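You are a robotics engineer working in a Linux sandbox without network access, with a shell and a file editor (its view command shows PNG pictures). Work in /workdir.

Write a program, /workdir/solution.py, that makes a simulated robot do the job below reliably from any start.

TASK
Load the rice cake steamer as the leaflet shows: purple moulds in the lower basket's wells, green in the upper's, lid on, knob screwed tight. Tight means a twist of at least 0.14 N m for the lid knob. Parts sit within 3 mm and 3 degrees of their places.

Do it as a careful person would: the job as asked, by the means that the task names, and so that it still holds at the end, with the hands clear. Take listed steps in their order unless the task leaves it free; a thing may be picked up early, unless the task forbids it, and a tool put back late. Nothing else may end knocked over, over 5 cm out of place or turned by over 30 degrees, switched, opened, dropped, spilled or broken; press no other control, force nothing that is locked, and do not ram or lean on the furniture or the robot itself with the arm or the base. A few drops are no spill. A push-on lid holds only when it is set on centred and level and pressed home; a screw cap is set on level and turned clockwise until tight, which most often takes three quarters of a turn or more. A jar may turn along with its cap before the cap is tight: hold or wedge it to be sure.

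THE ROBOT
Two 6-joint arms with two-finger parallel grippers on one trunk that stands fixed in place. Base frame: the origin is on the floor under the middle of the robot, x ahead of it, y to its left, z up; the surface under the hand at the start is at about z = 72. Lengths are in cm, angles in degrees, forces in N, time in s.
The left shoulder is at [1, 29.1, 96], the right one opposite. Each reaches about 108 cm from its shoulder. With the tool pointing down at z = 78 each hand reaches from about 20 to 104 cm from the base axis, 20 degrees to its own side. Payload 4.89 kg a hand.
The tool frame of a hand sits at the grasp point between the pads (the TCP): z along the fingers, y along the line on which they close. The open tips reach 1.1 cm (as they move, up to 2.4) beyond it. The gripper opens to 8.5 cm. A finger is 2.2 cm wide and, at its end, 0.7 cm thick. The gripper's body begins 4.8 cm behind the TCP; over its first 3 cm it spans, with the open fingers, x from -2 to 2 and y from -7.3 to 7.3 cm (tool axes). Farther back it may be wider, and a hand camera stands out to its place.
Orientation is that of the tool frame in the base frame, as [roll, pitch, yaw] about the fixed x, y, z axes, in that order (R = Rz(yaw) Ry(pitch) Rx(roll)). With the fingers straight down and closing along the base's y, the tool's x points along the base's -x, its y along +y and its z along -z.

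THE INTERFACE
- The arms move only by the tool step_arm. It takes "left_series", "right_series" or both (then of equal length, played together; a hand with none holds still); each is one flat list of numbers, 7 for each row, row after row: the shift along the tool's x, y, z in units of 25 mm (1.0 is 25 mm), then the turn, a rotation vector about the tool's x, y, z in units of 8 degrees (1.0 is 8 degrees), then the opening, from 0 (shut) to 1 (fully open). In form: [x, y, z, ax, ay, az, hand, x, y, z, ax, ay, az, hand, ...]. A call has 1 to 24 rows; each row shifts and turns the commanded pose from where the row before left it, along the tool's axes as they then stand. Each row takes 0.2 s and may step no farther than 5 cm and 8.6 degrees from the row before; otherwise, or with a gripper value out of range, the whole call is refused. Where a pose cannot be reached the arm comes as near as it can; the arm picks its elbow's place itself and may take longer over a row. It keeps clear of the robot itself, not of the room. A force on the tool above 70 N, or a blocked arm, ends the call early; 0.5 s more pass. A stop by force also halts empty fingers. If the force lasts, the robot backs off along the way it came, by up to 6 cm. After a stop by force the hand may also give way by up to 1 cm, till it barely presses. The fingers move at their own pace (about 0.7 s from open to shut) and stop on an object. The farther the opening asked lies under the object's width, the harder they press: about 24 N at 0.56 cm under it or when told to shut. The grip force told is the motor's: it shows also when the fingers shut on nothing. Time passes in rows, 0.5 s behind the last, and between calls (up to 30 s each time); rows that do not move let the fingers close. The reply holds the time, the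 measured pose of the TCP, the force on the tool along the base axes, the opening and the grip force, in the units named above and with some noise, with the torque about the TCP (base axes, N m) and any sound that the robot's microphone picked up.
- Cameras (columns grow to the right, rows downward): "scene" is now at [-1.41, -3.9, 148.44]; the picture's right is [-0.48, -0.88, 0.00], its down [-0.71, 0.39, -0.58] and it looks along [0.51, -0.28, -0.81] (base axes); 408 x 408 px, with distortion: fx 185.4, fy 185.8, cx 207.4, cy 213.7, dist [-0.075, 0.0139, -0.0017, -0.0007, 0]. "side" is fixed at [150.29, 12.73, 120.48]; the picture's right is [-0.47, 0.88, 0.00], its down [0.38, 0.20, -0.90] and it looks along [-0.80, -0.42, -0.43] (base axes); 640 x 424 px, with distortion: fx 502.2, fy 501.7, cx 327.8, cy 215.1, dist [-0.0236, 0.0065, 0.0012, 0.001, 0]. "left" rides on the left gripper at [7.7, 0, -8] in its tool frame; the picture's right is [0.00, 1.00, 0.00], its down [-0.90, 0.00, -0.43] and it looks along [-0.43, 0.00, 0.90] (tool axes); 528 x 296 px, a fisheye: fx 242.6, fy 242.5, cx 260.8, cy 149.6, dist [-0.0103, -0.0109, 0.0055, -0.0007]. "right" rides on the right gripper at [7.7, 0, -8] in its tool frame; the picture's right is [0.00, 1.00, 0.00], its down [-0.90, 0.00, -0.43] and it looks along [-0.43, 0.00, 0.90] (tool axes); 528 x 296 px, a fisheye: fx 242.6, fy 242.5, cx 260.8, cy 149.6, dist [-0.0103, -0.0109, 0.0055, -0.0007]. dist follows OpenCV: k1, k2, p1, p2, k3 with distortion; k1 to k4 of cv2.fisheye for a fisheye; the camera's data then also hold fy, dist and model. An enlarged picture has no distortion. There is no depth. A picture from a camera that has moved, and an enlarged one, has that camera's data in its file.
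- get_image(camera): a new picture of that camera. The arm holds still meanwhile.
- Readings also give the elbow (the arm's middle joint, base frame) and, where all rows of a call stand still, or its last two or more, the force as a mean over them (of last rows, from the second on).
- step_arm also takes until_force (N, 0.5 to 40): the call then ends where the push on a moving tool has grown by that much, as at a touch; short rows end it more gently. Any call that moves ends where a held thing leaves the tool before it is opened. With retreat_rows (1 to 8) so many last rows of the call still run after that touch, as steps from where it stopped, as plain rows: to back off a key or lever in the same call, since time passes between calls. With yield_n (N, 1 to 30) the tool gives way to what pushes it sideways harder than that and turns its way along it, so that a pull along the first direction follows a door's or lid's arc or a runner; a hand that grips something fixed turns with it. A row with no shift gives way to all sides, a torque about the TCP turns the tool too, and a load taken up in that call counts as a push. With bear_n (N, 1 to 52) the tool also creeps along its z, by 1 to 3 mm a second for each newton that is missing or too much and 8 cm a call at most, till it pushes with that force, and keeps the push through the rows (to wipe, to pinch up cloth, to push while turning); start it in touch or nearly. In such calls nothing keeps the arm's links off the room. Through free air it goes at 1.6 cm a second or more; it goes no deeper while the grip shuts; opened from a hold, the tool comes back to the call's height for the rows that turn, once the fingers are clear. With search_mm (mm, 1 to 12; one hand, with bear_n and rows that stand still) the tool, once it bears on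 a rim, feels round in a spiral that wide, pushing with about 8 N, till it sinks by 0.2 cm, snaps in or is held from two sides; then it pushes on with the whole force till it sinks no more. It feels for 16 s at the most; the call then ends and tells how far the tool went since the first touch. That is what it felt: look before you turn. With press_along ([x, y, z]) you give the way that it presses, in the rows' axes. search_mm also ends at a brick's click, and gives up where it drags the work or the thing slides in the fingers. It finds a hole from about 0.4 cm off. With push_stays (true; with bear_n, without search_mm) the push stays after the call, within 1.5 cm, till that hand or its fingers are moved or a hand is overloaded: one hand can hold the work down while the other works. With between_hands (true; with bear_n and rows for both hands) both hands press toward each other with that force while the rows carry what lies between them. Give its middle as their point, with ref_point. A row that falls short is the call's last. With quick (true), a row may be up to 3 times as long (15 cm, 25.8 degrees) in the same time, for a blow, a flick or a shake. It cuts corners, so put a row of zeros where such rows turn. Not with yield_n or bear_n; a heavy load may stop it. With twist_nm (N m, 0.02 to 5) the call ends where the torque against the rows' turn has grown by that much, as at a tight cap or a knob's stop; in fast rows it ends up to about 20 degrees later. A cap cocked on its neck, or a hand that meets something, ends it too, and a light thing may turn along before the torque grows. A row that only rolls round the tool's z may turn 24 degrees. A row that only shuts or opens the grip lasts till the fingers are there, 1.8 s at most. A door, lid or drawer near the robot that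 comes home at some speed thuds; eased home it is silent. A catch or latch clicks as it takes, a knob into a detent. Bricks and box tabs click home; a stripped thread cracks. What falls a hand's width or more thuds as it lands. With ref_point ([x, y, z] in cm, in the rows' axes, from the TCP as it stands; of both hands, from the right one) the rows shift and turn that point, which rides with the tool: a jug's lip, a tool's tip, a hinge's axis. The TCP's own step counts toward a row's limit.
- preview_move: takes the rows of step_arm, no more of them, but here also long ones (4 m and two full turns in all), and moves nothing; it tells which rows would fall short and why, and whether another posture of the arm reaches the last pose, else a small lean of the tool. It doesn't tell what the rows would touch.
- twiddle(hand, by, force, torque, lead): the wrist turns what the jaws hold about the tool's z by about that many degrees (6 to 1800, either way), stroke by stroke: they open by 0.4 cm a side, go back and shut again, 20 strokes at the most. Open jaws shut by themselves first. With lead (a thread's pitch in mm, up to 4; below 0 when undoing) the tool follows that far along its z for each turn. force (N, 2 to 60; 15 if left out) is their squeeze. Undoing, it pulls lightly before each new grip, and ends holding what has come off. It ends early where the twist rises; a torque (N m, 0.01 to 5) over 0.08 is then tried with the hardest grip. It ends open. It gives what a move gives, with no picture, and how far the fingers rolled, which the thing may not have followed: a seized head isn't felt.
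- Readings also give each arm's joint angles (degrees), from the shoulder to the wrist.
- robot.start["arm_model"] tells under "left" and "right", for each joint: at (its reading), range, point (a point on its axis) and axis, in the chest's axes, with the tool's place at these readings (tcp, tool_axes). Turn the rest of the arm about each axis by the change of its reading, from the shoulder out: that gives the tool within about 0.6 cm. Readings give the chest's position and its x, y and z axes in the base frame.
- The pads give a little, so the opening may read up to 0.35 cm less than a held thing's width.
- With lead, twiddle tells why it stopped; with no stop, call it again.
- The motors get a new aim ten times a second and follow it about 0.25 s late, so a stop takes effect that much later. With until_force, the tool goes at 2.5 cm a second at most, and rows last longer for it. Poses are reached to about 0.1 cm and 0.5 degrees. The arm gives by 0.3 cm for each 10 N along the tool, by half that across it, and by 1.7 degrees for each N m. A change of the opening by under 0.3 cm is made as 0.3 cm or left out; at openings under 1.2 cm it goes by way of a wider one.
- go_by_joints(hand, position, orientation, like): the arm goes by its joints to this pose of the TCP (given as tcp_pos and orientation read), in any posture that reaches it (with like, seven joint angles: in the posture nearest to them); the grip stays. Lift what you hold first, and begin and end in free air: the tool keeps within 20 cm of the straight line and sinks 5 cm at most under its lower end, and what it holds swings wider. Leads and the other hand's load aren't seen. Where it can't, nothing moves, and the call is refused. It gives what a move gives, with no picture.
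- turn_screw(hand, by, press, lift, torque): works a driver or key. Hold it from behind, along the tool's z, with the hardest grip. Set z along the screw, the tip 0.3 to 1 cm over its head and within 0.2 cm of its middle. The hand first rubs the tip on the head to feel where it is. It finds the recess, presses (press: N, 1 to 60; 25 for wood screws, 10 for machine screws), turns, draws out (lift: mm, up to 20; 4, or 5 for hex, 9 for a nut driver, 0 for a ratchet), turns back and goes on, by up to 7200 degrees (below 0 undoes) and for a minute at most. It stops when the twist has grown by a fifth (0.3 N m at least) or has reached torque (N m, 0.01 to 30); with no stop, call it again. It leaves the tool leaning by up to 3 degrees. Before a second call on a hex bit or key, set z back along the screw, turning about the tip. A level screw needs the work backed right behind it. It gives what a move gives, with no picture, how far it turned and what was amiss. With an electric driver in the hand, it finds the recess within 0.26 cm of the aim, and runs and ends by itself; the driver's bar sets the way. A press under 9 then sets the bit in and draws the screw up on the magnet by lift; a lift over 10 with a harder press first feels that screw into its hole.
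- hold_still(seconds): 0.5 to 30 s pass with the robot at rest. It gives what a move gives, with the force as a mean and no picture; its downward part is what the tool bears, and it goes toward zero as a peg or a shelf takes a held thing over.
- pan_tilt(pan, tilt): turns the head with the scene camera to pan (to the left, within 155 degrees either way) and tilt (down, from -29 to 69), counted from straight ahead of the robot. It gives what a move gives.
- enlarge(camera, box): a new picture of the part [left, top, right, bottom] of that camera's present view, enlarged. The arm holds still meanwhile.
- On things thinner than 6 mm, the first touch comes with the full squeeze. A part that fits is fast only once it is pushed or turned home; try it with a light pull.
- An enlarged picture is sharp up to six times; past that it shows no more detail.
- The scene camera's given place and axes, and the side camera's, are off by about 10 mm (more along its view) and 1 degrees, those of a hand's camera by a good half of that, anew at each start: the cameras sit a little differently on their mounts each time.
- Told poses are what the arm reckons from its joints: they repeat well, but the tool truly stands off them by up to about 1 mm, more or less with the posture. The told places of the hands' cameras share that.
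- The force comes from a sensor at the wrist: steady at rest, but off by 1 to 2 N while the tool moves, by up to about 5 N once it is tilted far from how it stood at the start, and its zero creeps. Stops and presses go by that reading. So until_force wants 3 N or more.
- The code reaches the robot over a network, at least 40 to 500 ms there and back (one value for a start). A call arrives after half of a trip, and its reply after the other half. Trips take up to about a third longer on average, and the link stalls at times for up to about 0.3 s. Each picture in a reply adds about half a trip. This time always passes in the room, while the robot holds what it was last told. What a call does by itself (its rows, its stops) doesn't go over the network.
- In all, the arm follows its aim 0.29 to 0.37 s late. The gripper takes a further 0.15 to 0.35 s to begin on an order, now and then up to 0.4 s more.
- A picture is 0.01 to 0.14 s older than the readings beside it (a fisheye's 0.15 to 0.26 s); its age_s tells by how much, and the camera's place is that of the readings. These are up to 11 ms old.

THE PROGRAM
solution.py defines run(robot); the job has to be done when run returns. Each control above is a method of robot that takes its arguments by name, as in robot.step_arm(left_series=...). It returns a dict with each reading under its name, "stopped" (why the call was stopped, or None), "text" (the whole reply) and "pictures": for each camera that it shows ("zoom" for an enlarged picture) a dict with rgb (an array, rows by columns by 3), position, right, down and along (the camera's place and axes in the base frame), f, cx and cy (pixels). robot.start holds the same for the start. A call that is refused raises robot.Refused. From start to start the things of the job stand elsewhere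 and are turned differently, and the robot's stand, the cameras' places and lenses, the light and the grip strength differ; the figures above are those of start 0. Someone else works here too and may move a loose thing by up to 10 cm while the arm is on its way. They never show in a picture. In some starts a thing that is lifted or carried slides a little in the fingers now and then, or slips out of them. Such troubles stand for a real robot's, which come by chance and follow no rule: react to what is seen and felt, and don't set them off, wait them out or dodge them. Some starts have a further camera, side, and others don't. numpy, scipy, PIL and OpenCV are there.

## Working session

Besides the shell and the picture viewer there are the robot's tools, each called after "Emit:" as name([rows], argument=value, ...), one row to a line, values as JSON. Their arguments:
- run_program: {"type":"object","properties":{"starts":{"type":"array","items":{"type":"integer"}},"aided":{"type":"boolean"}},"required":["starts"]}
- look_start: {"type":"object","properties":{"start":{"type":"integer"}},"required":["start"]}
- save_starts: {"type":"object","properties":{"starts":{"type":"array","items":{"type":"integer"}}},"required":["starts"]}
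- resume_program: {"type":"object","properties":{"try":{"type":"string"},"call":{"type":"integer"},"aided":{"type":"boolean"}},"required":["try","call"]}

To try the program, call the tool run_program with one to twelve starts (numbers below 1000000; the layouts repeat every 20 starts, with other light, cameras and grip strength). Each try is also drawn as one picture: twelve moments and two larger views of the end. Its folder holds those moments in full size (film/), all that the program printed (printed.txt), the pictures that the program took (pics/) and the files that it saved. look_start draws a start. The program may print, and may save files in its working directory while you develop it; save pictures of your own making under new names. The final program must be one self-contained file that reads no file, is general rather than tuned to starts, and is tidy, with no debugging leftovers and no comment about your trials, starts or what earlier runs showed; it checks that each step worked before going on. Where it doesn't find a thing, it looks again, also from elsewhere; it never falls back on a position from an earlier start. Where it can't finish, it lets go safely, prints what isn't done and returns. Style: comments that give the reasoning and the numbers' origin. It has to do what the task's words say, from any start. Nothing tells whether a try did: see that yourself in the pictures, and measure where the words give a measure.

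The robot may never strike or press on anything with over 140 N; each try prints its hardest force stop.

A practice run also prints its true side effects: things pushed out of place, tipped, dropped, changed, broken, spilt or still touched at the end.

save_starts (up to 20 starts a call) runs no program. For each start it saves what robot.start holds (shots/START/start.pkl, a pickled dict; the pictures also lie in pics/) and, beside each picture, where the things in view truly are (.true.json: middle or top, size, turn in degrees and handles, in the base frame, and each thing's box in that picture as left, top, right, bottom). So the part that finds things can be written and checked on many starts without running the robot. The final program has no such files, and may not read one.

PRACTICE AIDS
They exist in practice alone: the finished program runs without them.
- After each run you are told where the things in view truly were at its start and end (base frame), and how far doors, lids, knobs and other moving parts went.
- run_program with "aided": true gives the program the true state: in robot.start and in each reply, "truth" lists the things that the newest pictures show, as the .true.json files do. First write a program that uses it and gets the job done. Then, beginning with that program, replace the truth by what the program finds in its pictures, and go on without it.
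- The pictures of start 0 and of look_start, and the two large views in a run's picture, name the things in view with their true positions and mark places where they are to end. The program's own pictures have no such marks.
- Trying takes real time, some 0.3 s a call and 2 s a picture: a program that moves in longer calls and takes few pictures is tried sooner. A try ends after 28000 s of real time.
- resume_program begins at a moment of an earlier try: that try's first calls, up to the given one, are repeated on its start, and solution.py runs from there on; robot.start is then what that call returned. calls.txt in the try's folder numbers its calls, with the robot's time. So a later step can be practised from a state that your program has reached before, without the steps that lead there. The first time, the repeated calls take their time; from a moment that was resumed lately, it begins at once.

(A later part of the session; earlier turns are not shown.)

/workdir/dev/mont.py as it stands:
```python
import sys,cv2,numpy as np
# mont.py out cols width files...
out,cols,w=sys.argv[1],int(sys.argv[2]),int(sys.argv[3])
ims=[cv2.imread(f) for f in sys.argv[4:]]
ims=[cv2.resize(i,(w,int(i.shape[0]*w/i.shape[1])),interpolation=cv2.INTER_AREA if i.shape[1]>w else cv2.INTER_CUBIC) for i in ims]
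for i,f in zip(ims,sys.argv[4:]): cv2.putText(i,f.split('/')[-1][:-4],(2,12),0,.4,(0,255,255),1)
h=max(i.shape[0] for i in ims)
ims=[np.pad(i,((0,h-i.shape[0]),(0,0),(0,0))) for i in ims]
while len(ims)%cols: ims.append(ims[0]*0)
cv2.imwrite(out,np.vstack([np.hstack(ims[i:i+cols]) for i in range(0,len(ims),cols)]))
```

Emit:
run_program(starts=[1,6,8,14,16,19], aided=true)

```text
start 1: the program ran to its end; ended at 46 s after 36 calls; force stops 0; side effects: none; picture: runs/010_start1/film.png
truly, at the start (base frame, cm): steamer pot middle [72.0, -32.7, 74.7], turned -180.0 degrees; steamer basket middle [95.5, -35.7, 74.4], turned 140.0 degrees; purple cake mould middle [62.0, -12.8, 73.4], turned 79.0 degrees; purple cake mould middle [78.5, -13.0, 73.4], turned -64.0 degrees; purple cake mould middle [94.4, -12.8, 73.4], turned -48.0 degrees; purple cake mould middle [68.3, -18.7, 73.4], turned -180.0 degrees; purple cake mould middle [55.5, -13.1, 73.4], turned -83.0 degrees; steamer basket middle [48.4, -32.8, 74.4], turned -149.0 degrees; green cake mould middle [29.9, -16.9, 73.4], turned 10.0 degrees; green cake mould middle [78.0, -19.3, 73.4], turned 97.0 degrees; green cake mould middle [30.3, -38.1, 73.4], turned -104.0 degrees; green cake mould middle [46.3, -11.9, 73.4], turned -9.0 degrees; green cake mould middle [30.1, -31.0, 73.4], turned -36.0 degrees; steamer lid middle [109.2, -20.0, 73.9], turned -179.0 degrees; lid knob middle [37.3, -15.2, 73.4], turned -79.0 degrees; steamer leaflet middle [72.0, -53.8, 85.3], turned -180.0 degrees
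truly, at the end (base frame, cm): steamer pot middle [72.0, -32.7, 74.7], turned -180.0 degrees; steamer basket middle [95.5, -35.7, 74.4], turned 140.0 degrees; purple cake mould middle [62.0, -12.8, 73.4], turned 79.0 degrees; purple cake mould middle [78.5, -13.0, 73.4], turned -64.0 degrees; purple cake mould middle [94.4, -12.8, 73.4], turned -48.0 degrees; purple cake mould middle [68.3, -18.7, 73.4], turned -180.0 degrees; purple cake mould middle [55.5, -13.1, 73.4], turned -83.0 degrees; steamer basket middle [48.4, -32.8, 74.4], turned -149.0 degrees; green cake mould middle [29.9, -16.9, 73.4], turned 10.0 degrees; green cake mould middle [78.0, -19.3, 73.4], turned 97.0 degrees; green cake mould middle [30.3, -38.1, 73.4], turned -104.0 degrees; green cake mould middle [46.3, -11.9, 73.4], turned -9.0 degrees; green cake mould middle [30.1, -31.0, 73.4], turned -36.0 degrees; steamer lid middle [109.2, -20.0, 73.9], turned -179.0 degrees; lid knob middle [37.3, -15.2, 73.4], turned -79.0 degrees; steamer leaflet middle [72.0, -53.8, 85.3], turned -180.0 degrees
move [ 45.  32. 108.] err [ 0.01 -0.02  0.02] [ 0.1  0.  -0. ] F [-0.2, -0.5, -0.2]  2.9
move [ 39.36 -39.88 108.  ] err [0.02 0.03 0.03] [0. 0. 0.] F [0.5, 0.5, 0.1]  4.1
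move [ 38. -28. 108.] err [-0.01 -0.05 -0.01] [-0.  -0.1  0. ] F [1.4, 0.0, -0.3]  5.8
move [ 54. -28. 108.] err [ 0.   -0.01 -0.01] [-0.  -0.1  0. ] F [-1.0, -0.1, 0.5]  7.9
move [ 70. -28. 108.] err [-0.04 -0.05 -0.04] [-0. -0.  0.] F [-0.8, 0.5, -0.9]  10.0
move [ 84. -28. 108.] err [ 0.06  0.   -0.02] [-0. -0.  0.] F [-1.0, 0.4, 0.5]  12.0
move [ 80. -22. 102.] err [ 0.03 -0.01 -0.03] [0.2 0.1 0.1] F [0.2, 0.0, 0.3]  15.1
move [ 95. -20.  97.] err [0.02 0.04 0.01] [ 0.2 -0.1  0. ] F [-0.7, -1.1, -0.5]  18.2
move [108.2 -20.   86. ] err [-0.03  0.05 -0.1 ] [ 0.27 -0.1  -0.07] F [-1.3, -0.6, -0.9]  20.4
move [ 80. -22. 100.] err [ 0.01  0.02 -0.06] [-0.1 -0.1 -0.2] F [1.0, -0.6, 0.0]  23.6
move [ 72.  -32.7  92. ] err [ 0.06 -0.04 -0.01] [-0.  -0.1 -0.3] F [-1.3, -0.2, -0.7]  25.5
move [ 72.06 -32.74  92.  ] err [0. 0. 0.] [-0.  -0.1 -0.3] F [-1.0, 0.2, -0.5]  27.2
move [ 62.  -12.8  92. ] err [-0.04 -0.1  -0.06] [-0.  -0.2 -0.2] F [-0.2, 0.7, -0.8]  29.1
move [ 62.  -12.8  84. ] err [-0.04 -0.06 -0.07] [-0.  -0.1 -0.3] F [-0.3, 0.7, 0.2]  30.7
move [ 61.96 -12.86  92.  ] err [ 0.02 -0.06 -0.01] [ 0.  -0.  -0.3] F [-0.8, 0.5, 0.2]  32.3
move [ 46.3 -11.9  92. ] err [-0.04 -0.14  0.01] [-0.1  0.  -0.3] F [0.0, 0.1, -0.5]  33.8
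move [ 46.3 -11.9  84. ] err [-0.06 -0.14  0.02] [-0.  -0.1 -0.3] F [-0.4, -0.2, 0.5]  35.4
move [ 46.24 -12.04  92.  ] err [-0.08 -0.07  0.03] [ 0.  -0.  -0.3] F [0.1, 0.5, -0.2]  36.9
move [ 42. -25.  92.] err [-0.07 -0.07  0.03] [ 0.   0.1 -0.3] F [0.0, -0.3, 0.4]  38.5
move [ 37.3 -15.2  92. ] err [-0.09 -0.14  0.05] [-0.  -0.2 -0.3] F [-0.4, -0.3, 0.1]  39.8
move [ 37.3 -15.2  84. ] err [-0.06 -0.12  0.03] [ 0.  -0.  -0.3] F [-0.4, -0.1, 0.0]  41.4
move [ 37.24 -15.32  95.  ] err [-0.06 -0.09  0.03] [-0.1  0.  -0.3] F [-0.2, -0.2, -0.5]  42.9
move [ 45. -25.  95.] err [-0.02 -0.04  0.07] [ 0.2 -0.1 -0.2] F [-0.4, -0.6, 0.4]  46.3

start 6: the program ran to its end; ended at 49 s after 36 calls; force stops 0; side effects: none; picture: runs/010_start6/film.png
truly, at the start (base frame, cm): steamer pot middle [72.0, -32.7, 74.7], turned -180.0 degrees; steamer basket middle [95.2, -35.9, 74.4], turned 142.0 degrees; purple cake mould middle [74.0, -11.0, 73.4], turned -30.0 degrees; purple cake mould middle [88.6, -19.0, 73.4], turned -10.0 degrees; purple cake mould middle [80.7, -14.4, 73.4], turned 167.0 degrees; purple cake mould middle [95.2, -15.7, 73.4], turned -27.0 degrees; purple cake mould middle [64.7, -17.2, 73.4], turned -166.0 degrees; steamer basket middle [48.5, -35.9, 74.4], turned -142.0 degrees; green cake mould middle [37.0, -12.9, 73.4], turned 130.0 degrees; green cake mould middle [67.2, -9.9, 73.4], turned 55.0 degrees; green cake mould middle [28.7, -12.9, 73.4], turned -55.0 degrees; green cake mould middle [56.5, -18.0, 73.4], turned 146.0 degrees; green cake mould middle [71.2, -19.3, 73.4], turned 11.0 degrees; steamer lid middle [108.9, -18.6, 73.9], turned -176.0 degrees; lid knob middle [29.8, -27.6, 73.4], turned 126.0 degrees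; steamer leaflet middle [72.5, -54.2, 85.3], turned 179.0 degrees
truly, at the end (base frame, cm): steamer pot middle [72.0, -32.7, 74.7], turned -180.0 degrees; steamer basket middle [95.2, -35.9, 74.4], turned 142.0 degrees; purple cake mould middle [74.0, -11.0, 73.4], turned -30.0 degrees; purple cake mould middle [88.6, -19.0, 73.4], turned -10.0 degrees; purple cake mould middle [80.7, -14.4, 73.4], turned 167.0 degrees; purple cake mould middle [95.2, -15.7, 73.4], turned -27.0 degrees; purple cake mould middle [64.7, -17.2, 73.4], turned -166.0 degrees; steamer basket middle [48.5, -35.9, 74.4], turned -142.0 degrees; green cake mould middle [37.0, -12.9, 73.4], turned 130.0 degrees; green cake mould middle [67.2, -9.9, 73.4], turned 55.0 degrees; green cake mould middle [28.7, -12.9, 73.4], turned -55.0 degrees; green cake mould middle [56.5, -18.0, 73.4], turned 146.0 degrees; green cake mould middle [71.2, -19.3, 73.4], turned 11.0 degrees; steamer lid middle [108.9, -18.6, 73.9], turned -176.0 degrees; lid knob middle [29.8, -27.6, 73.4], turned 126.0 degrees; steamer leaflet middle [72.5, -54.2, 85.3], turned 179.0 degrees
move [ 45.  32. 108.] err [-0.04 -0.1   0.  ] [ 0.1 -0.   0. ] F [0.3, -0.5, 0.4]  2.4
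move [ 58.97 -46.84 108.  ] err [-0.04 -0.03 -0.05] [0. 0. 0.] F [0.1, -0.2, 0.4]  4.0
move [ 38. -28. 108.] err [ 0.    0.01 -0.01] [ 0.  -0.1 -0. ] F [-0.2, -0.7, 0.4]  6.8
move [ 54. -28. 108.] err [ 0.    0.04 -0.01] [ 0. -0. -0.] F [-0.3, -0.4, -0.1]  9.0
move [ 70. -28. 108.] err [ 0.02 -0.05  0.04] [ 0. -0. -0.] F [0.1, -0.3, 0.1]  11.2
move [ 84. -28. 108.] err [-0.01 -0.04  0.01] [ 0. -0. -0.] F [-0.4, -0.3, -0.1]  13.4
move [ 80. -22. 102.] err [0.05 0.   0.02] [ 0.2 -0.  -0.2] F [0.3, 0.0, 0.4]  16.6
move [ 95. -20.  97.] err [-0.03  0.02  0.03] [ 0.03 -0.2   0.07] F [0.4, -0.9, 0.8]  19.8
move [107.9 -18.6  86. ] err [ 0.01 -0.05 -0.07] [-0.  -0.2 -0. ] F [0.3, -0.5, 1.7]  22.0
move [ 80. -22. 100.] err [ 0.02  0.01 -0.01] [-0.1  0.  -0.3] F [0.3, -0.1, 0.3]  25.2
move [ 72.  -32.7  92. ] err [ 0.04 -0.05 -0.04] [ 0.1 -0.  -0.2] F [0.0, 0.2, 0.6]  27.2
move [ 72.04 -32.75  92.  ] err [ 0.    0.02 -0.04] [ 0.1 -0.1 -0.2] F [0.2, 0.5, 0.9]  28.9
move [ 64.7 -17.2  92. ] err [-0.02 -0.05  0.  ] [ 0.1 -0.2 -0.2] F [0.3, -0.1, 0.5]  30.7
move [ 64.7 -17.2  84. ] err [-0.02 -0.07 -0.01] [ 0.1 -0.1 -0.2] F [0.2, -0.4, 0.5]  32.3
move [ 64.68 -17.27  92.  ] err [0.03 0.   0.01] [ 0.1 -0.  -0.2] F [0.3, -0.2, 0.1]  34.1
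move [ 56.5 -18.   92. ] err [-0.01 -0.1   0.01] [ 0.  -0.  -0.2] F [0.7, 0.0, 0.2]  35.5
move [ 56.5 -18.   84. ] err [ 0.   -0.03 -0.01] [ 0.1 -0.1 -0.2] F [0.2, -0.1, 1.0]  37.1
move [ 56.5  -18.03  92.  ] err [-0.05  0.01 -0.05] [ 0.1 -0.  -0.2] F [0.1, 0.1, 0.2]  38.9
move [ 42. -25.  92.] err [ 0.01 -0.01 -0.02] [ 0.  -0.  -0.2] F [0.2, 0.1, 0.6]  40.7
move [ 29.8 -27.6  92. ] err [ 0.   -0.03  0.  ] [ 0.  -0.  -0.2] F [0.3, -0.3, 0.5]  42.3
move [ 29.8 -27.6  84. ] err [-0.08 -0.06  0.01] [ 0.1 -0.1 -0.2] F [-0.2, -0.3, 1.2]  43.9
move [ 29.72 -27.66  95.  ] err [-0.06 -0.04  0.02] [ 0.  -0.  -0.2] F [-0.2, -0.5, 0.2]  45.8
move [ 45. -25.  95.] err [-0.02 -0.03  0.06] [0.1 0.1 0.1] F [0.1, -0.4, 0.1]  49.2

start 8: the program ran to its end; ended at 52 s after 36 calls; force stops 0; side effects: none; picture: runs/010_start8/film.png
truly, at the start (base frame, cm): steamer pot middle [72.0, -32.7, 74.7], turned -180.0 degrees; steamer basket middle [98.6, -34.3, 74.4], turned 135.0 degrees; purple cake mould middle [81.8, -14.7, 73.4], turned 81.0 degrees; purple cake mould middle [75.3, -11.1, 73.4], turned -10.0 degrees; purple cake mould middle [93.7, -14.9, 73.4], turned -21.0 degrees; purple cake mould middle [74.8, -18.6, 73.4], turned 72.0 degrees; purple cake mould middle [39.3, -10.5, 73.4], turned 12.0 degrees; steamer basket middle [46.3, -32.7, 74.4], turned -153.0 degrees; green cake mould middle [26.5, -17.9, 73.4], turned 111.0 degrees; green cake mould middle [67.7, -18.4, 73.4], turned 85.0 degrees; green cake mould middle [49.4, -12.6, 73.4], turned 111.0 degrees; green cake mould middle [26.4, -32.4, 73.4], turned -149.0 degrees; green cake mould middle [27.5, -10.4, 73.4], turned 156.0 degrees; steamer lid middle [107.2, -19.7, 73.9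], turned 180.0 degrees; lid knob middle [29.2, -25.2, 73.4], turned 125.0 degrees; steamer leaflet middle [72.0, -53.9, 85.3], turned -180.0 degrees
truly, at the end (base frame, cm): steamer pot middle [72.0, -32.7, 74.7], turned -180.0 degrees; steamer basket middle [98.6, -34.3, 74.4], turned 135.0 degrees; purple cake mould middle [81.8, -14.7, 73.4], turned 81.0 degrees; purple cake mould middle [75.3, -11.1, 73.4], turned -10.0 degrees; purple cake mould middle [93.7, -14.9, 73.4], turned -21.0 degrees; purple cake mould middle [74.8, -18.6, 73.4], turned 72.0 degrees; purple cake mould middle [39.3, -10.5, 73.4], turned 12.0 degrees; steamer basket middle [46.3, -32.7, 74.4], turned -153.0 degrees; green cake mould middle [26.5, -17.9, 73.4], turned 111.0 degrees; green cake mould middle [67.7, -18.4, 73.4], turned 85.0 degrees; green cake mould middle [49.4, -12.6, 73.4], turned 111.0 degrees; green cake mould middle [26.4, -32.4, 73.4], turned -149.0 degrees; green cake mould middle [27.5, -10.4, 73.4], turned 156.0 degrees; steamer lid middle [107.2, -19.7, 73.9], turned 180.0 degrees; lid knob middle [29.2, -25.2, 73.4], turned 125.0 degrees; steamer leaflet middle [72.0, -53.9, 85.3], turned -180.0 degrees
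move [ 45.  32. 108.] err [-0.06 -0.01  0.  ] [0. 0. 0.] F [0.0, -0.2, -0.6]  2.5
move [ 53.99 -43.34 108.  ] err [0.   0.01 0.01] [0. 0. 0.] F [0.2, 0.1, 0.1]  4.1
move [ 38. -28. 108.] err [ 0.   -0.06 -0.04] [ 0.  -0.1  0.1] F [0.3, 0.1, 1.0]  6.5
move [ 54. -28. 108.] err [-0.01  0.01 -0.06] [ 0.  -0.1  0.1] F [-0.6, -0.1, 0.8]  8.9
move [ 70. -28. 108.] err [-0.01 -0.02 -0.12] [ 0.  -0.1  0.1] F [-0.4, 0.1, 0.3]  11.2
move [ 84. -28. 108.] err [ 0.01 -0.03 -0.09] [ 0.  -0.1  0.1] F [-0.3, 0.5, 0.0]  13.5
move [ 80. -22. 102.] err [ 0.01  0.02 -0.07] [0.1 0.  0.1] F [-0.1, -0.2, 0.9]  16.9
move [ 95. -20.  97.] err [-0.03  0.03 -0.1 ] [-0.03  0.   -0.07] F [-0.4, -1.0, -1.0]  20.2
move [106.2 -19.7  86. ] err [-0.03 -0.03 -0.12] [-0.06  0.   -0.14] F [0.4, -0.2, -1.6]  22.3
move [ 80. -22. 100.] err [-0.01 -0.03 -0.08] [-0.2 -0.3 -0.1] F [0.4, 0.7, 0.0]  25.5
move [ 72.  -32.7  92. ] err [ 0.   -0.06 -0.09] [-0.  -0.3 -0.1] F [-0.4, 1.0, 0.2]  27.6
move [ 72.   -32.76  92.  ] err [ 0.    0.02 -0.09] [-0.  -0.3 -0.1] F [-0.1, 0.9, 0.1]  29.5
move [ 74.8 -18.6  92. ] err [-0.03 -0.06 -0.12] [-0.  -0.2 -0.1] F [0.1, 0.0, 0.3]  32.0
move [ 74.8 -18.6  84. ] err [ 0.   -0.06 -0.07] [-0.  -0.3 -0.1] F [0.0, 0.7, 0.5]  34.4
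move [ 74.8  -18.66  92.  ] err [-0.04 -0.01 -0.01] [-0.  -0.2 -0.1] F [0.1, 0.6, -0.3]  36.4
move [ 67.7 -18.4  92. ] err [-0.06 -0.07 -0.13] [-0.1 -0.2 -0.1] F [0.1, 1.2, 0.7]  37.6
move [ 67.7 -18.4  84. ] err [-0.01 -0.05 -0.08] [-0.  -0.3 -0.1] F [-0.1, 0.5, 0.7]  39.2
move [ 67.69 -18.45  92.  ] err [ 0.03 -0.04 -0.05] [-0.  -0.2 -0.1] F [0.0, 0.3, 0.3]  41.2
move [ 42. -25.  92.] err [-0.03 -0.13 -0.05] [-0.1 -0.2 -0.1] F [0.4, 1.3, 0.8]  43.4
move [ 29.2 -25.2  92. ] err [-0.05 -0.14 -0.03] [-0.2 -0.2 -0.1] F [0.1, 1.0, 0.4]  45.0
move [ 29.2 -25.2  84. ] err [-0.01 -0.12 -0.05] [-0.  -0.3 -0.1] F [0.6, 0.3, 0.8]  46.6
move [ 29.19 -25.32  95.  ] err [ 0.01 -0.12  0.  ] [-0.1 -0.2 -0.1] F [-0.3, 0.3, 0.2]  48.6
move [ 45. -25.  95.] err [ 0.02 -0.12 -0.02] [ 0.3  0.2 -0.2] F [-0.8, 0.4, 0.4]  52.0

start 14: the program ran to its end; ended at 47 s after 36 calls; force stops 0; side effects: none; picture: runs/010_start14/film.png
truly, at the start (base frame, cm): steamer pot middle [69.8, -34.0, 74.7], turned 180.0 degrees; steamer basket middle [95.2, -35.9, 74.4], turned 142.0 degrees; purple cake mould middle [64.6, -19.4, 73.4], turned 34.0 degrees; purple cake mould middle [77.5, -18.3, 73.4], turned 75.0 degrees; purple cake mould middle [44.7, -20.0, 73.4], turned 69.0 degrees; purple cake mould middle [55.2, -35.3, 73.4], turned 133.0 degrees; purple cake mould middle [90.3, -18.0, 73.4], turned 173.0 degrees; steamer basket middle [33.3, -40.7, 74.4], turned -70.0 degrees; green cake mould middle [51.4, -20.6, 73.4], turned -34.0 degrees; green cake mould middle [63.0, -12.8, 73.4], turned 161.0 degrees; green cake mould middle [36.2, -22.5, 73.4], turned -75.0 degrees; green cake mould middle [29.4, -21.4, 73.4], turned 102.0 degrees; green cake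 mould middle [36.8, -13.9, 73.4], turned -119.0 degrees; steamer lid middle [107.0, -19.1, 73.9], turned -179.0 degrees; lid knob middle [29.1, -15.6, 73.4], turned -95.0 degrees; steamer leaflet middle [72.0, -53.8, 85.3], turned -180.0 degrees
truly, at the end (base frame, cm): steamer pot middle [69.8, -34.0, 74.7], turned 180.0 degrees; steamer basket middle [95.2, -35.9, 74.4], turned 142.0 degrees; purple cake mould middle [64.6, -19.4, 73.4], turned 34.0 degrees; purple cake mould middle [77.5, -18.3, 73.4], turned 75.0 degrees; purple cake mould middle [44.7, -20.0, 73.4], turned 69.0 degrees; purple cake mould middle [55.2, -35.3, 73.4], turned 133.0 degrees; purple cake mould middle [90.3, -18.0, 73.4], turned 173.0 degrees; steamer basket middle [33.3, -40.7, 74.4], turned -70.0 degrees; green cake mould middle [51.4, -20.6, 73.4], turned -34.0 degrees; green cake mould middle [63.0, -12.8, 73.4], turned 161.0 degrees; green cake mould middle [36.2, -22.5, 73.4], turned -75.0 degrees; green cake mould middle [29.4, -21.4, 73.4], turned 102.0 degrees; green cake mould middle [36.8, -13.9, 73.4], turned -119.0 degrees; steamer lid middle [107.0, -19.1, 73.9], turned -179.0 degrees; lid knob middle [29.1, -15.6, 73.4], turned -95.0 degrees; steamer leaflet middle [72.0, -53.8, 85.3], turned -180.0 degrees
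move [ 45.  32. 108.] err [ 0.   -0.01  0.1 ] [0. 0. 0.] F [0.6, -0.4, -0.4]  2.9
move [ 55.94 -45.96 108.  ] err [-0.03  0.05 -0.03] [0. 0. 0.] F [0.3, 0.0, -0.5]  4.0
move [ 38. -28. 108.] err [-0.04 -0.02  0.02] [0. 0. 0.] F [0.4, -0.3, -0.6]  6.6
move [ 54. -28. 108.] err [ 0.02  0.   -0.03] [0. 0. 0.] F [0.2, -0.2, 0.0]  8.7
move [ 70. -28. 108.] err [ 0.02  0.01 -0.04] [0. 0. 0.] F [-0.1, 0.3, -0.6]  10.8
move [ 84. -28. 108.] err [ 0.04  0.01 -0.03] [0. 0. 0.] F [0.7, 0.4, -0.1]  12.8
move [ 80. -22. 102.] err [ 0.03 -0.03  0.04] [0.2 0.  0. ] F [0.2, -0.4, 0.3]  15.9
move [ 95. -20.  97.] err [-0.03  0.    0.03] [ 0.11  0.1  -0.22] F [0.3, 0.0, -2.4]  19.1
move [106.  -19.1  86. ] err [-0.01  0.03 -0.08] [-0.07  0.1   0.07] F [-0.1, -0.2, -3.1]  21.0
move [ 80. -22. 100.] err [-0.03  0.04 -0.04] [-0.   0.  -0.2] F [0.0, 0.0, -0.4]  24.1
move [ 69.8 -34.   92. ] err [-0.03  0.01  0.02] [-0.  -0.1 -0.2] F [0.5, 0.6, 0.4]  26.2
move [ 69.77 -33.99  92.  ] err [0.01 0.01 0.02] [-0.  -0.1 -0.2] F [0.6, 0.7, 0.7]  27.7
move [ 64.6 -19.4  92. ] err [ 0.03  0.07 -0.05] [-0.  -0.3 -0.2] F [0.3, 0.1, 0.1]  29.2
move [ 64.6 -19.4  84. ] err [-0.05  0.02 -0.01] [-0.  -0.1 -0.2] F [0.5, 0.1, -0.1]  30.8
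move [ 64.55 -19.38  92.  ] err [-0.03 -0.02 -0.05] [-0.  -0.1 -0.2] F [0.8, 0.4, -0.3]  32.4
move [ 63.  -12.8  92. ] err [ 0.    0.04 -0.09] [ 0.1 -0.3 -0.2] F [0.2, -0.4, 0.0]  33.5
move [ 63.  -12.8  84. ] err [ 0.05  0.05 -0.01] [-0.  -0.1 -0.2] F [0.4, 0.0, 0.3]  35.0
move [ 63.05 -12.75  92.  ] err [0.   0.1  0.03] [-0.  -0.1 -0.2] F [0.5, 0.0, 0.3]  36.7
move [ 42. -25.  92.] err [-0.03 -0.03 -0.01] [-0.  -0.1 -0.2] F [-0.2, 0.3, -0.2]  39.0
move [ 29.1 -15.6  92. ] err [ 0.06  0.01 -0.03] [-0.1 -0.3 -0.2] F [0.4, -0.2, 0.9]  40.5
move [ 29.1 -15.6  84. ] err [-0.03  0.01  0.  ] [ 0.1 -0.1 -0.3] F [1.1, 0.5, -0.1]  42.0
move [ 29.07 -15.59  95.  ] err [ 0.05  0.   -0.02] [-0.1  0.  -0.2] F [0.0, 0.6, 0.4]  43.7
move [ 45. -25.  95.] err [ 0.02  0.04 -0.02] [-0.1  0.  -0.2] F [0.3, 0.5, -0.2]  47.0

start 16: the program ran to its end; ended at 49 s after 36 calls; force stops 0; side effects: none; picture: runs/010_start16/film.png
truly, at the start (base frame, cm): steamer pot middle [70.6, -32.5, 74.7], turned -177.0 degrees; steamer basket middle [97.2, -35.5, 74.4], turned 148.0 degrees; purple cake mould middle [66.5, -13.7, 73.4], turned 121.0 degrees; purple cake mould middle [93.6, -13.0, 73.4], turned 106.0 degrees; purple cake mould middle [59.4, -13.2, 73.4], turned 78.0 degrees; purple cake mould middle [80.8, -13.9, 73.4], turned 12.0 degrees; purple cake mould middle [41.5, -11.8, 73.4], turned -120.0 degrees; steamer basket middle [47.3, -32.8, 74.4], turned -5.0 degrees; green cake mould middle [32.7, -14.6, 73.4], turned -49.0 degrees; green cake mould middle [52.8, -17.7, 73.4], turned -33.0 degrees; green cake mould middle [30.1, -32.1, 73.4], turned 11.0 degrees; green cake mould middle [29.2, -22.6, 73.4], turned -155.0 degrees; green cake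 mould middle [50.2, -9.7, 73.4], turned 160.0 degrees; steamer lid middle [107.2, -19.7, 73.9], turned -180.0 degrees; lid knob middle [40.0, -48.4, 73.4], turned 83.0 degrees; steamer leaflet middle [72.0, -53.8, 85.3], turned -180.0 degrees
truly, at the end (base frame, cm): steamer pot middle [70.6, -32.5, 74.7], turned -177.0 degrees; steamer basket middle [97.2, -35.5, 74.4], turned 148.0 degrees; purple cake mould middle [66.5, -13.7, 73.4], turned 121.0 degrees; purple cake mould middle [93.6, -13.0, 73.4], turned 106.0 degrees; purple cake mould middle [59.4, -13.2, 73.4], turned 78.0 degrees; purple cake mould middle [80.8, -13.9, 73.4], turned 12.0 degrees; purple cake mould middle [41.5, -11.8, 73.4], turned -120.0 degrees; steamer basket middle [47.3, -32.8, 74.4], turned -5.0 degrees; green cake mould middle [32.7, -14.6, 73.4], turned -49.0 degrees; green cake mould middle [52.8, -17.7, 73.4], turned -33.0 degrees; green cake mould middle [30.1, -32.1, 73.4], turned 11.0 degrees; green cake mould middle [29.2, -22.6, 73.4], turned -155.0 degrees; green cake mould middle [50.2, -9.7, 73.4], turned 160.0 degrees; steamer lid middle [107.2, -19.7, 73.9], turned -180.0 degrees; lid knob middle [40.0, -48.4, 73.4], turned 83.0 degrees; steamer leaflet middle [72.0, -53.8, 85.3], turned -180.0 degrees
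move [ 45.  32. 108.] err [0.03 0.06 0.03] [ 0.1  0.  -0. ] F [0.1, -0.2, 0.1]  3.0
move [ 56.91 -45.41 108.  ] err [-0.02 -0.04  0.02] [0.  0.1 0. ] F [-0.2, -0.3, -0.3]  4.4
move [ 38. -28. 108.] err [-0.01 -0.02  0.  ] [-0.1 -0.1 -0. ] F [0.1, -0.1, -0.3]  7.0
move [ 54. -28. 108.] err [ 0.   -0.01  0.  ] [-0.1 -0.   0. ] F [-0.2, -0.4, 0.1]  9.2
move [ 70. -28. 108.] err [-0.04  0.03 -0.06] [-0.1 -0.   0. ] F [-0.3, -0.2, 0.1]  11.3
move [ 84. -28. 108.] err [ 0.   -0.03 -0.07] [-0.1 -0.   0. ] F [-0.2, -0.4, 0.0]  13.5
move [ 80. -22. 102.] err [ 0.02 -0.05 -0.06] [0.3 0.  0.1] F [-0.1, -0.6, 0.2]  16.7
move [ 95. -20.  97.] err [-0.05  0.   -0.03] [-0.06 -0.2  -0.14] F [-0.6, -0.8, 0.0]  19.9
move [106.2 -19.7  86. ] err [-0.07 -0.03 -0.1 ] [-0.09 -0.2  -0.22] F [-0.2, -1.1, 0.4]  21.9
move [ 80. -22. 100.] err [-0.02 -0.05 -0.04] [-0.1  0.2  0.1] F [0.1, -0.5, 0.2]  25.1
move [ 70.6 -32.5  92. ] err [-0.04 -0.05  0.01] [ 0.1  0.2 -0.1] F [-0.1, -0.1, 0.2]  27.3
move [ 70.56 -32.55  92.  ] err [0.   0.01 0.01] [ 0.1  0.1 -0.1] F [-0.1, -0.2, 0.5]  28.9
move [ 59.4 -13.2  92. ] err [-0.02 -0.06  0.  ] [-0.  -0.1 -0.1] F [0.3, -0.4, 0.0]  30.9
move [ 59.4 -13.2  84. ] err [-0.05 -0.1  -0.06] [ 0.1 -0.  -0.1] F [-0.1, -0.5, 0.1]  32.5
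move [ 59.35 -13.3   92.  ] err [-0.05 -0.1  -0.03] [-0.   0.  -0.1] F [-0.4, -0.2, -0.2]  34.2
move [ 52.8 -17.7  92. ] err [-0.03 -0.06  0.02] [-0.1  0.1 -0.1] F [0.0, -0.2, 0.0]  35.4
move [ 52.8 -17.7  84. ] err [-0.06 -0.09  0.02] [ 0.  -0.  -0.1] F [-0.1, -0.3, 0.1]  37.0
move [ 52.74 -17.79  92.  ] err [-0.08 -0.09 -0.04] [ 0.  -0.  -0.1] F [-0.2, -0.4, -0.1]  38.8
move [ 42. -25.  92.] err [-0.06 -0.12  0.02] [-0.1  0.1 -0.1] F [0.1, -0.1, 0.2]  40.4
move [ 40.  -48.4  92. ] err [-0.1  -0.06  0.04] [ 0.   0.2 -0.1] F [-0.5, -0.8, -0.1]  42.4
move [ 40.  -48.4  84. ] err [-0.07 -0.06  0.06] [ 0.  -0.  -0.1] F [0.1, -0.8, 0.1]  44.0
move [ 39.93 -48.46  95.  ] err [-0.07  0.03  0.01] [-0.1 -0.1 -0.1] F [-0.1, -0.2, -0.5]  45.7
move [ 45. -25.  95.] err [-0.01 -0.06  0.03] [ 0.  -0.  -0.1] F [-0.3, -0.3, 0.4]  49.1

start 19: the program ran to its end; ended at 59 s after 36 calls; force stops 0; side effects: none; picture: runs/010_start19/film.png
truly, at the start (base frame, cm): steamer pot middle [72.0, -32.7, 74.7], turned -180.0 degrees; steamer basket middle [95.2, -35.9, 74.4], turned 142.0 degrees; purple cake mould middle [80.9, -19.0, 73.4], turned 168.0 degrees; purple cake mould middle [91.7, -17.9, 73.4], turned 160.0 degrees; purple cake mould middle [71.2, -20.2, 73.4], turned -80.0 degrees; purple cake mould middle [87.5, -10.0, 73.4], turned 122.0 degrees; purple cake mould middle [77.6, -12.4, 73.4], turned -56.0 degrees; steamer basket middle [48.5, -35.9, 74.4], turned -142.0 degrees; green cake mould middle [49.6, -15.7, 73.4], turned 135.0 degrees; green cake mould middle [37.0, -9.1, 73.4], turned 124.0 degrees; green cake mould middle [29.0, -23.4, 73.4], turned 16.0 degrees; green cake mould middle [64.0, -15.2, 73.4], turned -91.0 degrees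; green cake mould middle [39.5, -18.5, 73.4], turned -123.0 degrees; steamer lid middle [108.5, -20.0, 73.9], turned 175.0 degrees; lid knob middle [27.7, -30.0, 73.4], turned 153.0 degrees; steamer leaflet middle [72.0, -53.8, 85.3], turned -180.0 degrees
truly, at the end (base frame, cm): steamer pot middle [72.0, -32.7, 74.7], turned -180.0 degrees; steamer basket middle [95.2, -35.9, 74.4], turned 142.0 degrees; purple cake mould middle [80.9, -19.0, 73.4], turned 168.0 degrees; purple cake mould middle [91.7, -17.9, 73.4], turned 160.0 degrees; purple cake mould middle [71.2, -20.2, 73.4], turned -80.0 degrees; purple cake mould middle [87.5, -10.0, 73.4], turned 122.0 degrees; purple cake mould middle [77.6, -12.4, 73.4], turned -56.0 degrees; steamer basket middle [48.5, -35.9, 74.4], turned -142.0 degrees; green cake mould middle [49.6, -15.7, 73.4], turned 135.0 degrees; green cake mould middle [37.0, -9.1, 73.4], turned 124.0 degrees; green cake mould middle [29.0, -23.4, 73.4], turned 16.0 degrees; green cake mould middle [64.0, -15.2, 73.4], turned -91.0 degrees; green cake mould middle [39.5, -18.5, 73.4], turned -123.0 degrees; steamer lid middle [108.5, -20.0, 73.9], turned 175.0 degrees; lid knob middle [27.7, -30.0, 73.4], turned 153.0 degrees; steamer leaflet middle [72.0, -53.8, 85.3], turned -180.0 degrees
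move [ 45.  32. 108.] err [0.02 0.04 0.01] [ 0.1  0.  -0. ] F [0.2, -0.3, -0.1]  2.5
move [ 48.69 -45.08 108.  ] err [ 0.   -0.01  0.02] [0. 0. 0.] F [0.0, -0.2, -0.7]  4.3
move [ 38. -28. 108.] err [-0.01 -0.03  0.  ] [-0.   0.  -0.1] F [0.2, -0.3, 0.2]  7.0
move [ 54. -28. 108.] err [-0.01 -0.01  0.01] [-0.   0.  -0.1] F [-0.1, -0.1, 0.4]  9.8
move [ 70. -28. 108.] err [-0.01 -0.01  0.  ] [-0.   0.  -0.1] F [-0.2, -0.2, -0.2]  12.5
move [ 84. -28. 108.] err [-0.02 -0.05 -0.02] [-0.   0.  -0.1] F [-0.3, 0.0, 0.3]  15.3
move [ 80. -22. 102.] err [ 0.    0.03 -0.01] [0.2 0.  0.2] F [-0.5, -0.2, 0.0]  19.1
move [ 95. -20.  97.] err [-0.02 -0.04 -0.02] [-0.1 -0.2 -0. ] F [1.7, 0.7, 0.8]  22.6
move [107.5 -20.   86. ] err [-0.01 -0.02 -0.07] [-0.13 -0.2  -0.07] F [2.1, 0.9, 1.0]  25.0
move [ 80. -22. 100.] err [-0.06 -0.08 -0.06] [ 0.   0.1 -0.1] F [0.1, -0.2, 0.0]  28.8
move [ 72.  -32.7  92. ] err [-0.04 -0.08  0.  ] [ 0.2 -0.  -0.1] F [0.6, 0.1, 0.4]  31.1
move [ 71.96 -32.78  92.  ] err [-0.05 -0.07  0.02] [ 0.2 -0.  -0.1] F [0.1, 0.1, 0.7]  33.5
move [ 71.2 -20.2  92. ] err [-0.04  0.03  0.01] [ 0.2 -0.1 -0.1] F [0.0, -0.4, 0.3]  35.3
move [ 71.2 -20.2  84. ] err [-0.03 -0.02  0.  ] [ 0.2 -0.  -0.1] F [-0.1, 0.4, 0.4]  37.1
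move [ 71.17 -20.22  92.  ] err [-0.01 -0.01  0.01] [ 0.2 -0.  -0.1] F [0.1, -0.2, -0.5]  39.9
move [ 64.  -15.2  92. ] err [-0.04 -0.02  0.06] [-0.1 -0.1 -0.1] F [0.2, 0.4, 0.2]  41.5
move [ 64.  -15.2  84. ] err [-0.03 -0.12 -0.02] [-0.   0.  -0.1] F [-0.5, 0.1, 0.5]  43.3
move [ 63.97 -15.32  92.  ] err [-0.07 -0.05  0.03] [-0.   0.  -0.1] F [0.3, 0.3, -0.2]  46.0
move [ 42. -25.  92.] err [-0.07  0.    0.03] [-0.1  0.1 -0.1] F [-0.2, -0.2, 0.0]  48.5
move [ 27.7 -30.   92. ] err [-0.09 -0.02 -0.01] [-0.2  0.1 -0.1] F [0.1, 0.1, 0.4]  50.3
move [ 27.7 -30.   84. ] err [-0.17 -0.03  0.05] [ 0.  -0.  -0.1] F [0.4, 0.0, 0.2]  52.2
move [ 27.53 -30.03  95.  ] err [-0.13 -0.02  0.06] [-0.1  0.  -0.1] F [0.2, 0.3, -0.3]  55.0
move [ 45. -25.  95.] err [-0.11 -0.01  0.1 ] [-0.1  0.2 -0.3] F [-0.2, -0.2, 0.0]  58.6
```

```bash
cd /workdir; ls runs; python3 dev/mont.py m.png 7 270 $(for r in runs/01[0-5]*; do ls $r/pics/*zoom.png | sed -n '1p;3p;5p;6p;8p;10p;12p'; done)
```

```text
002_start0
003_start0
004_start0
005_start0
006_start0
007_start0
008_start0
009_start0
010_start1
010_start14
010_start16
010_start19
010_start6
010_start8
```

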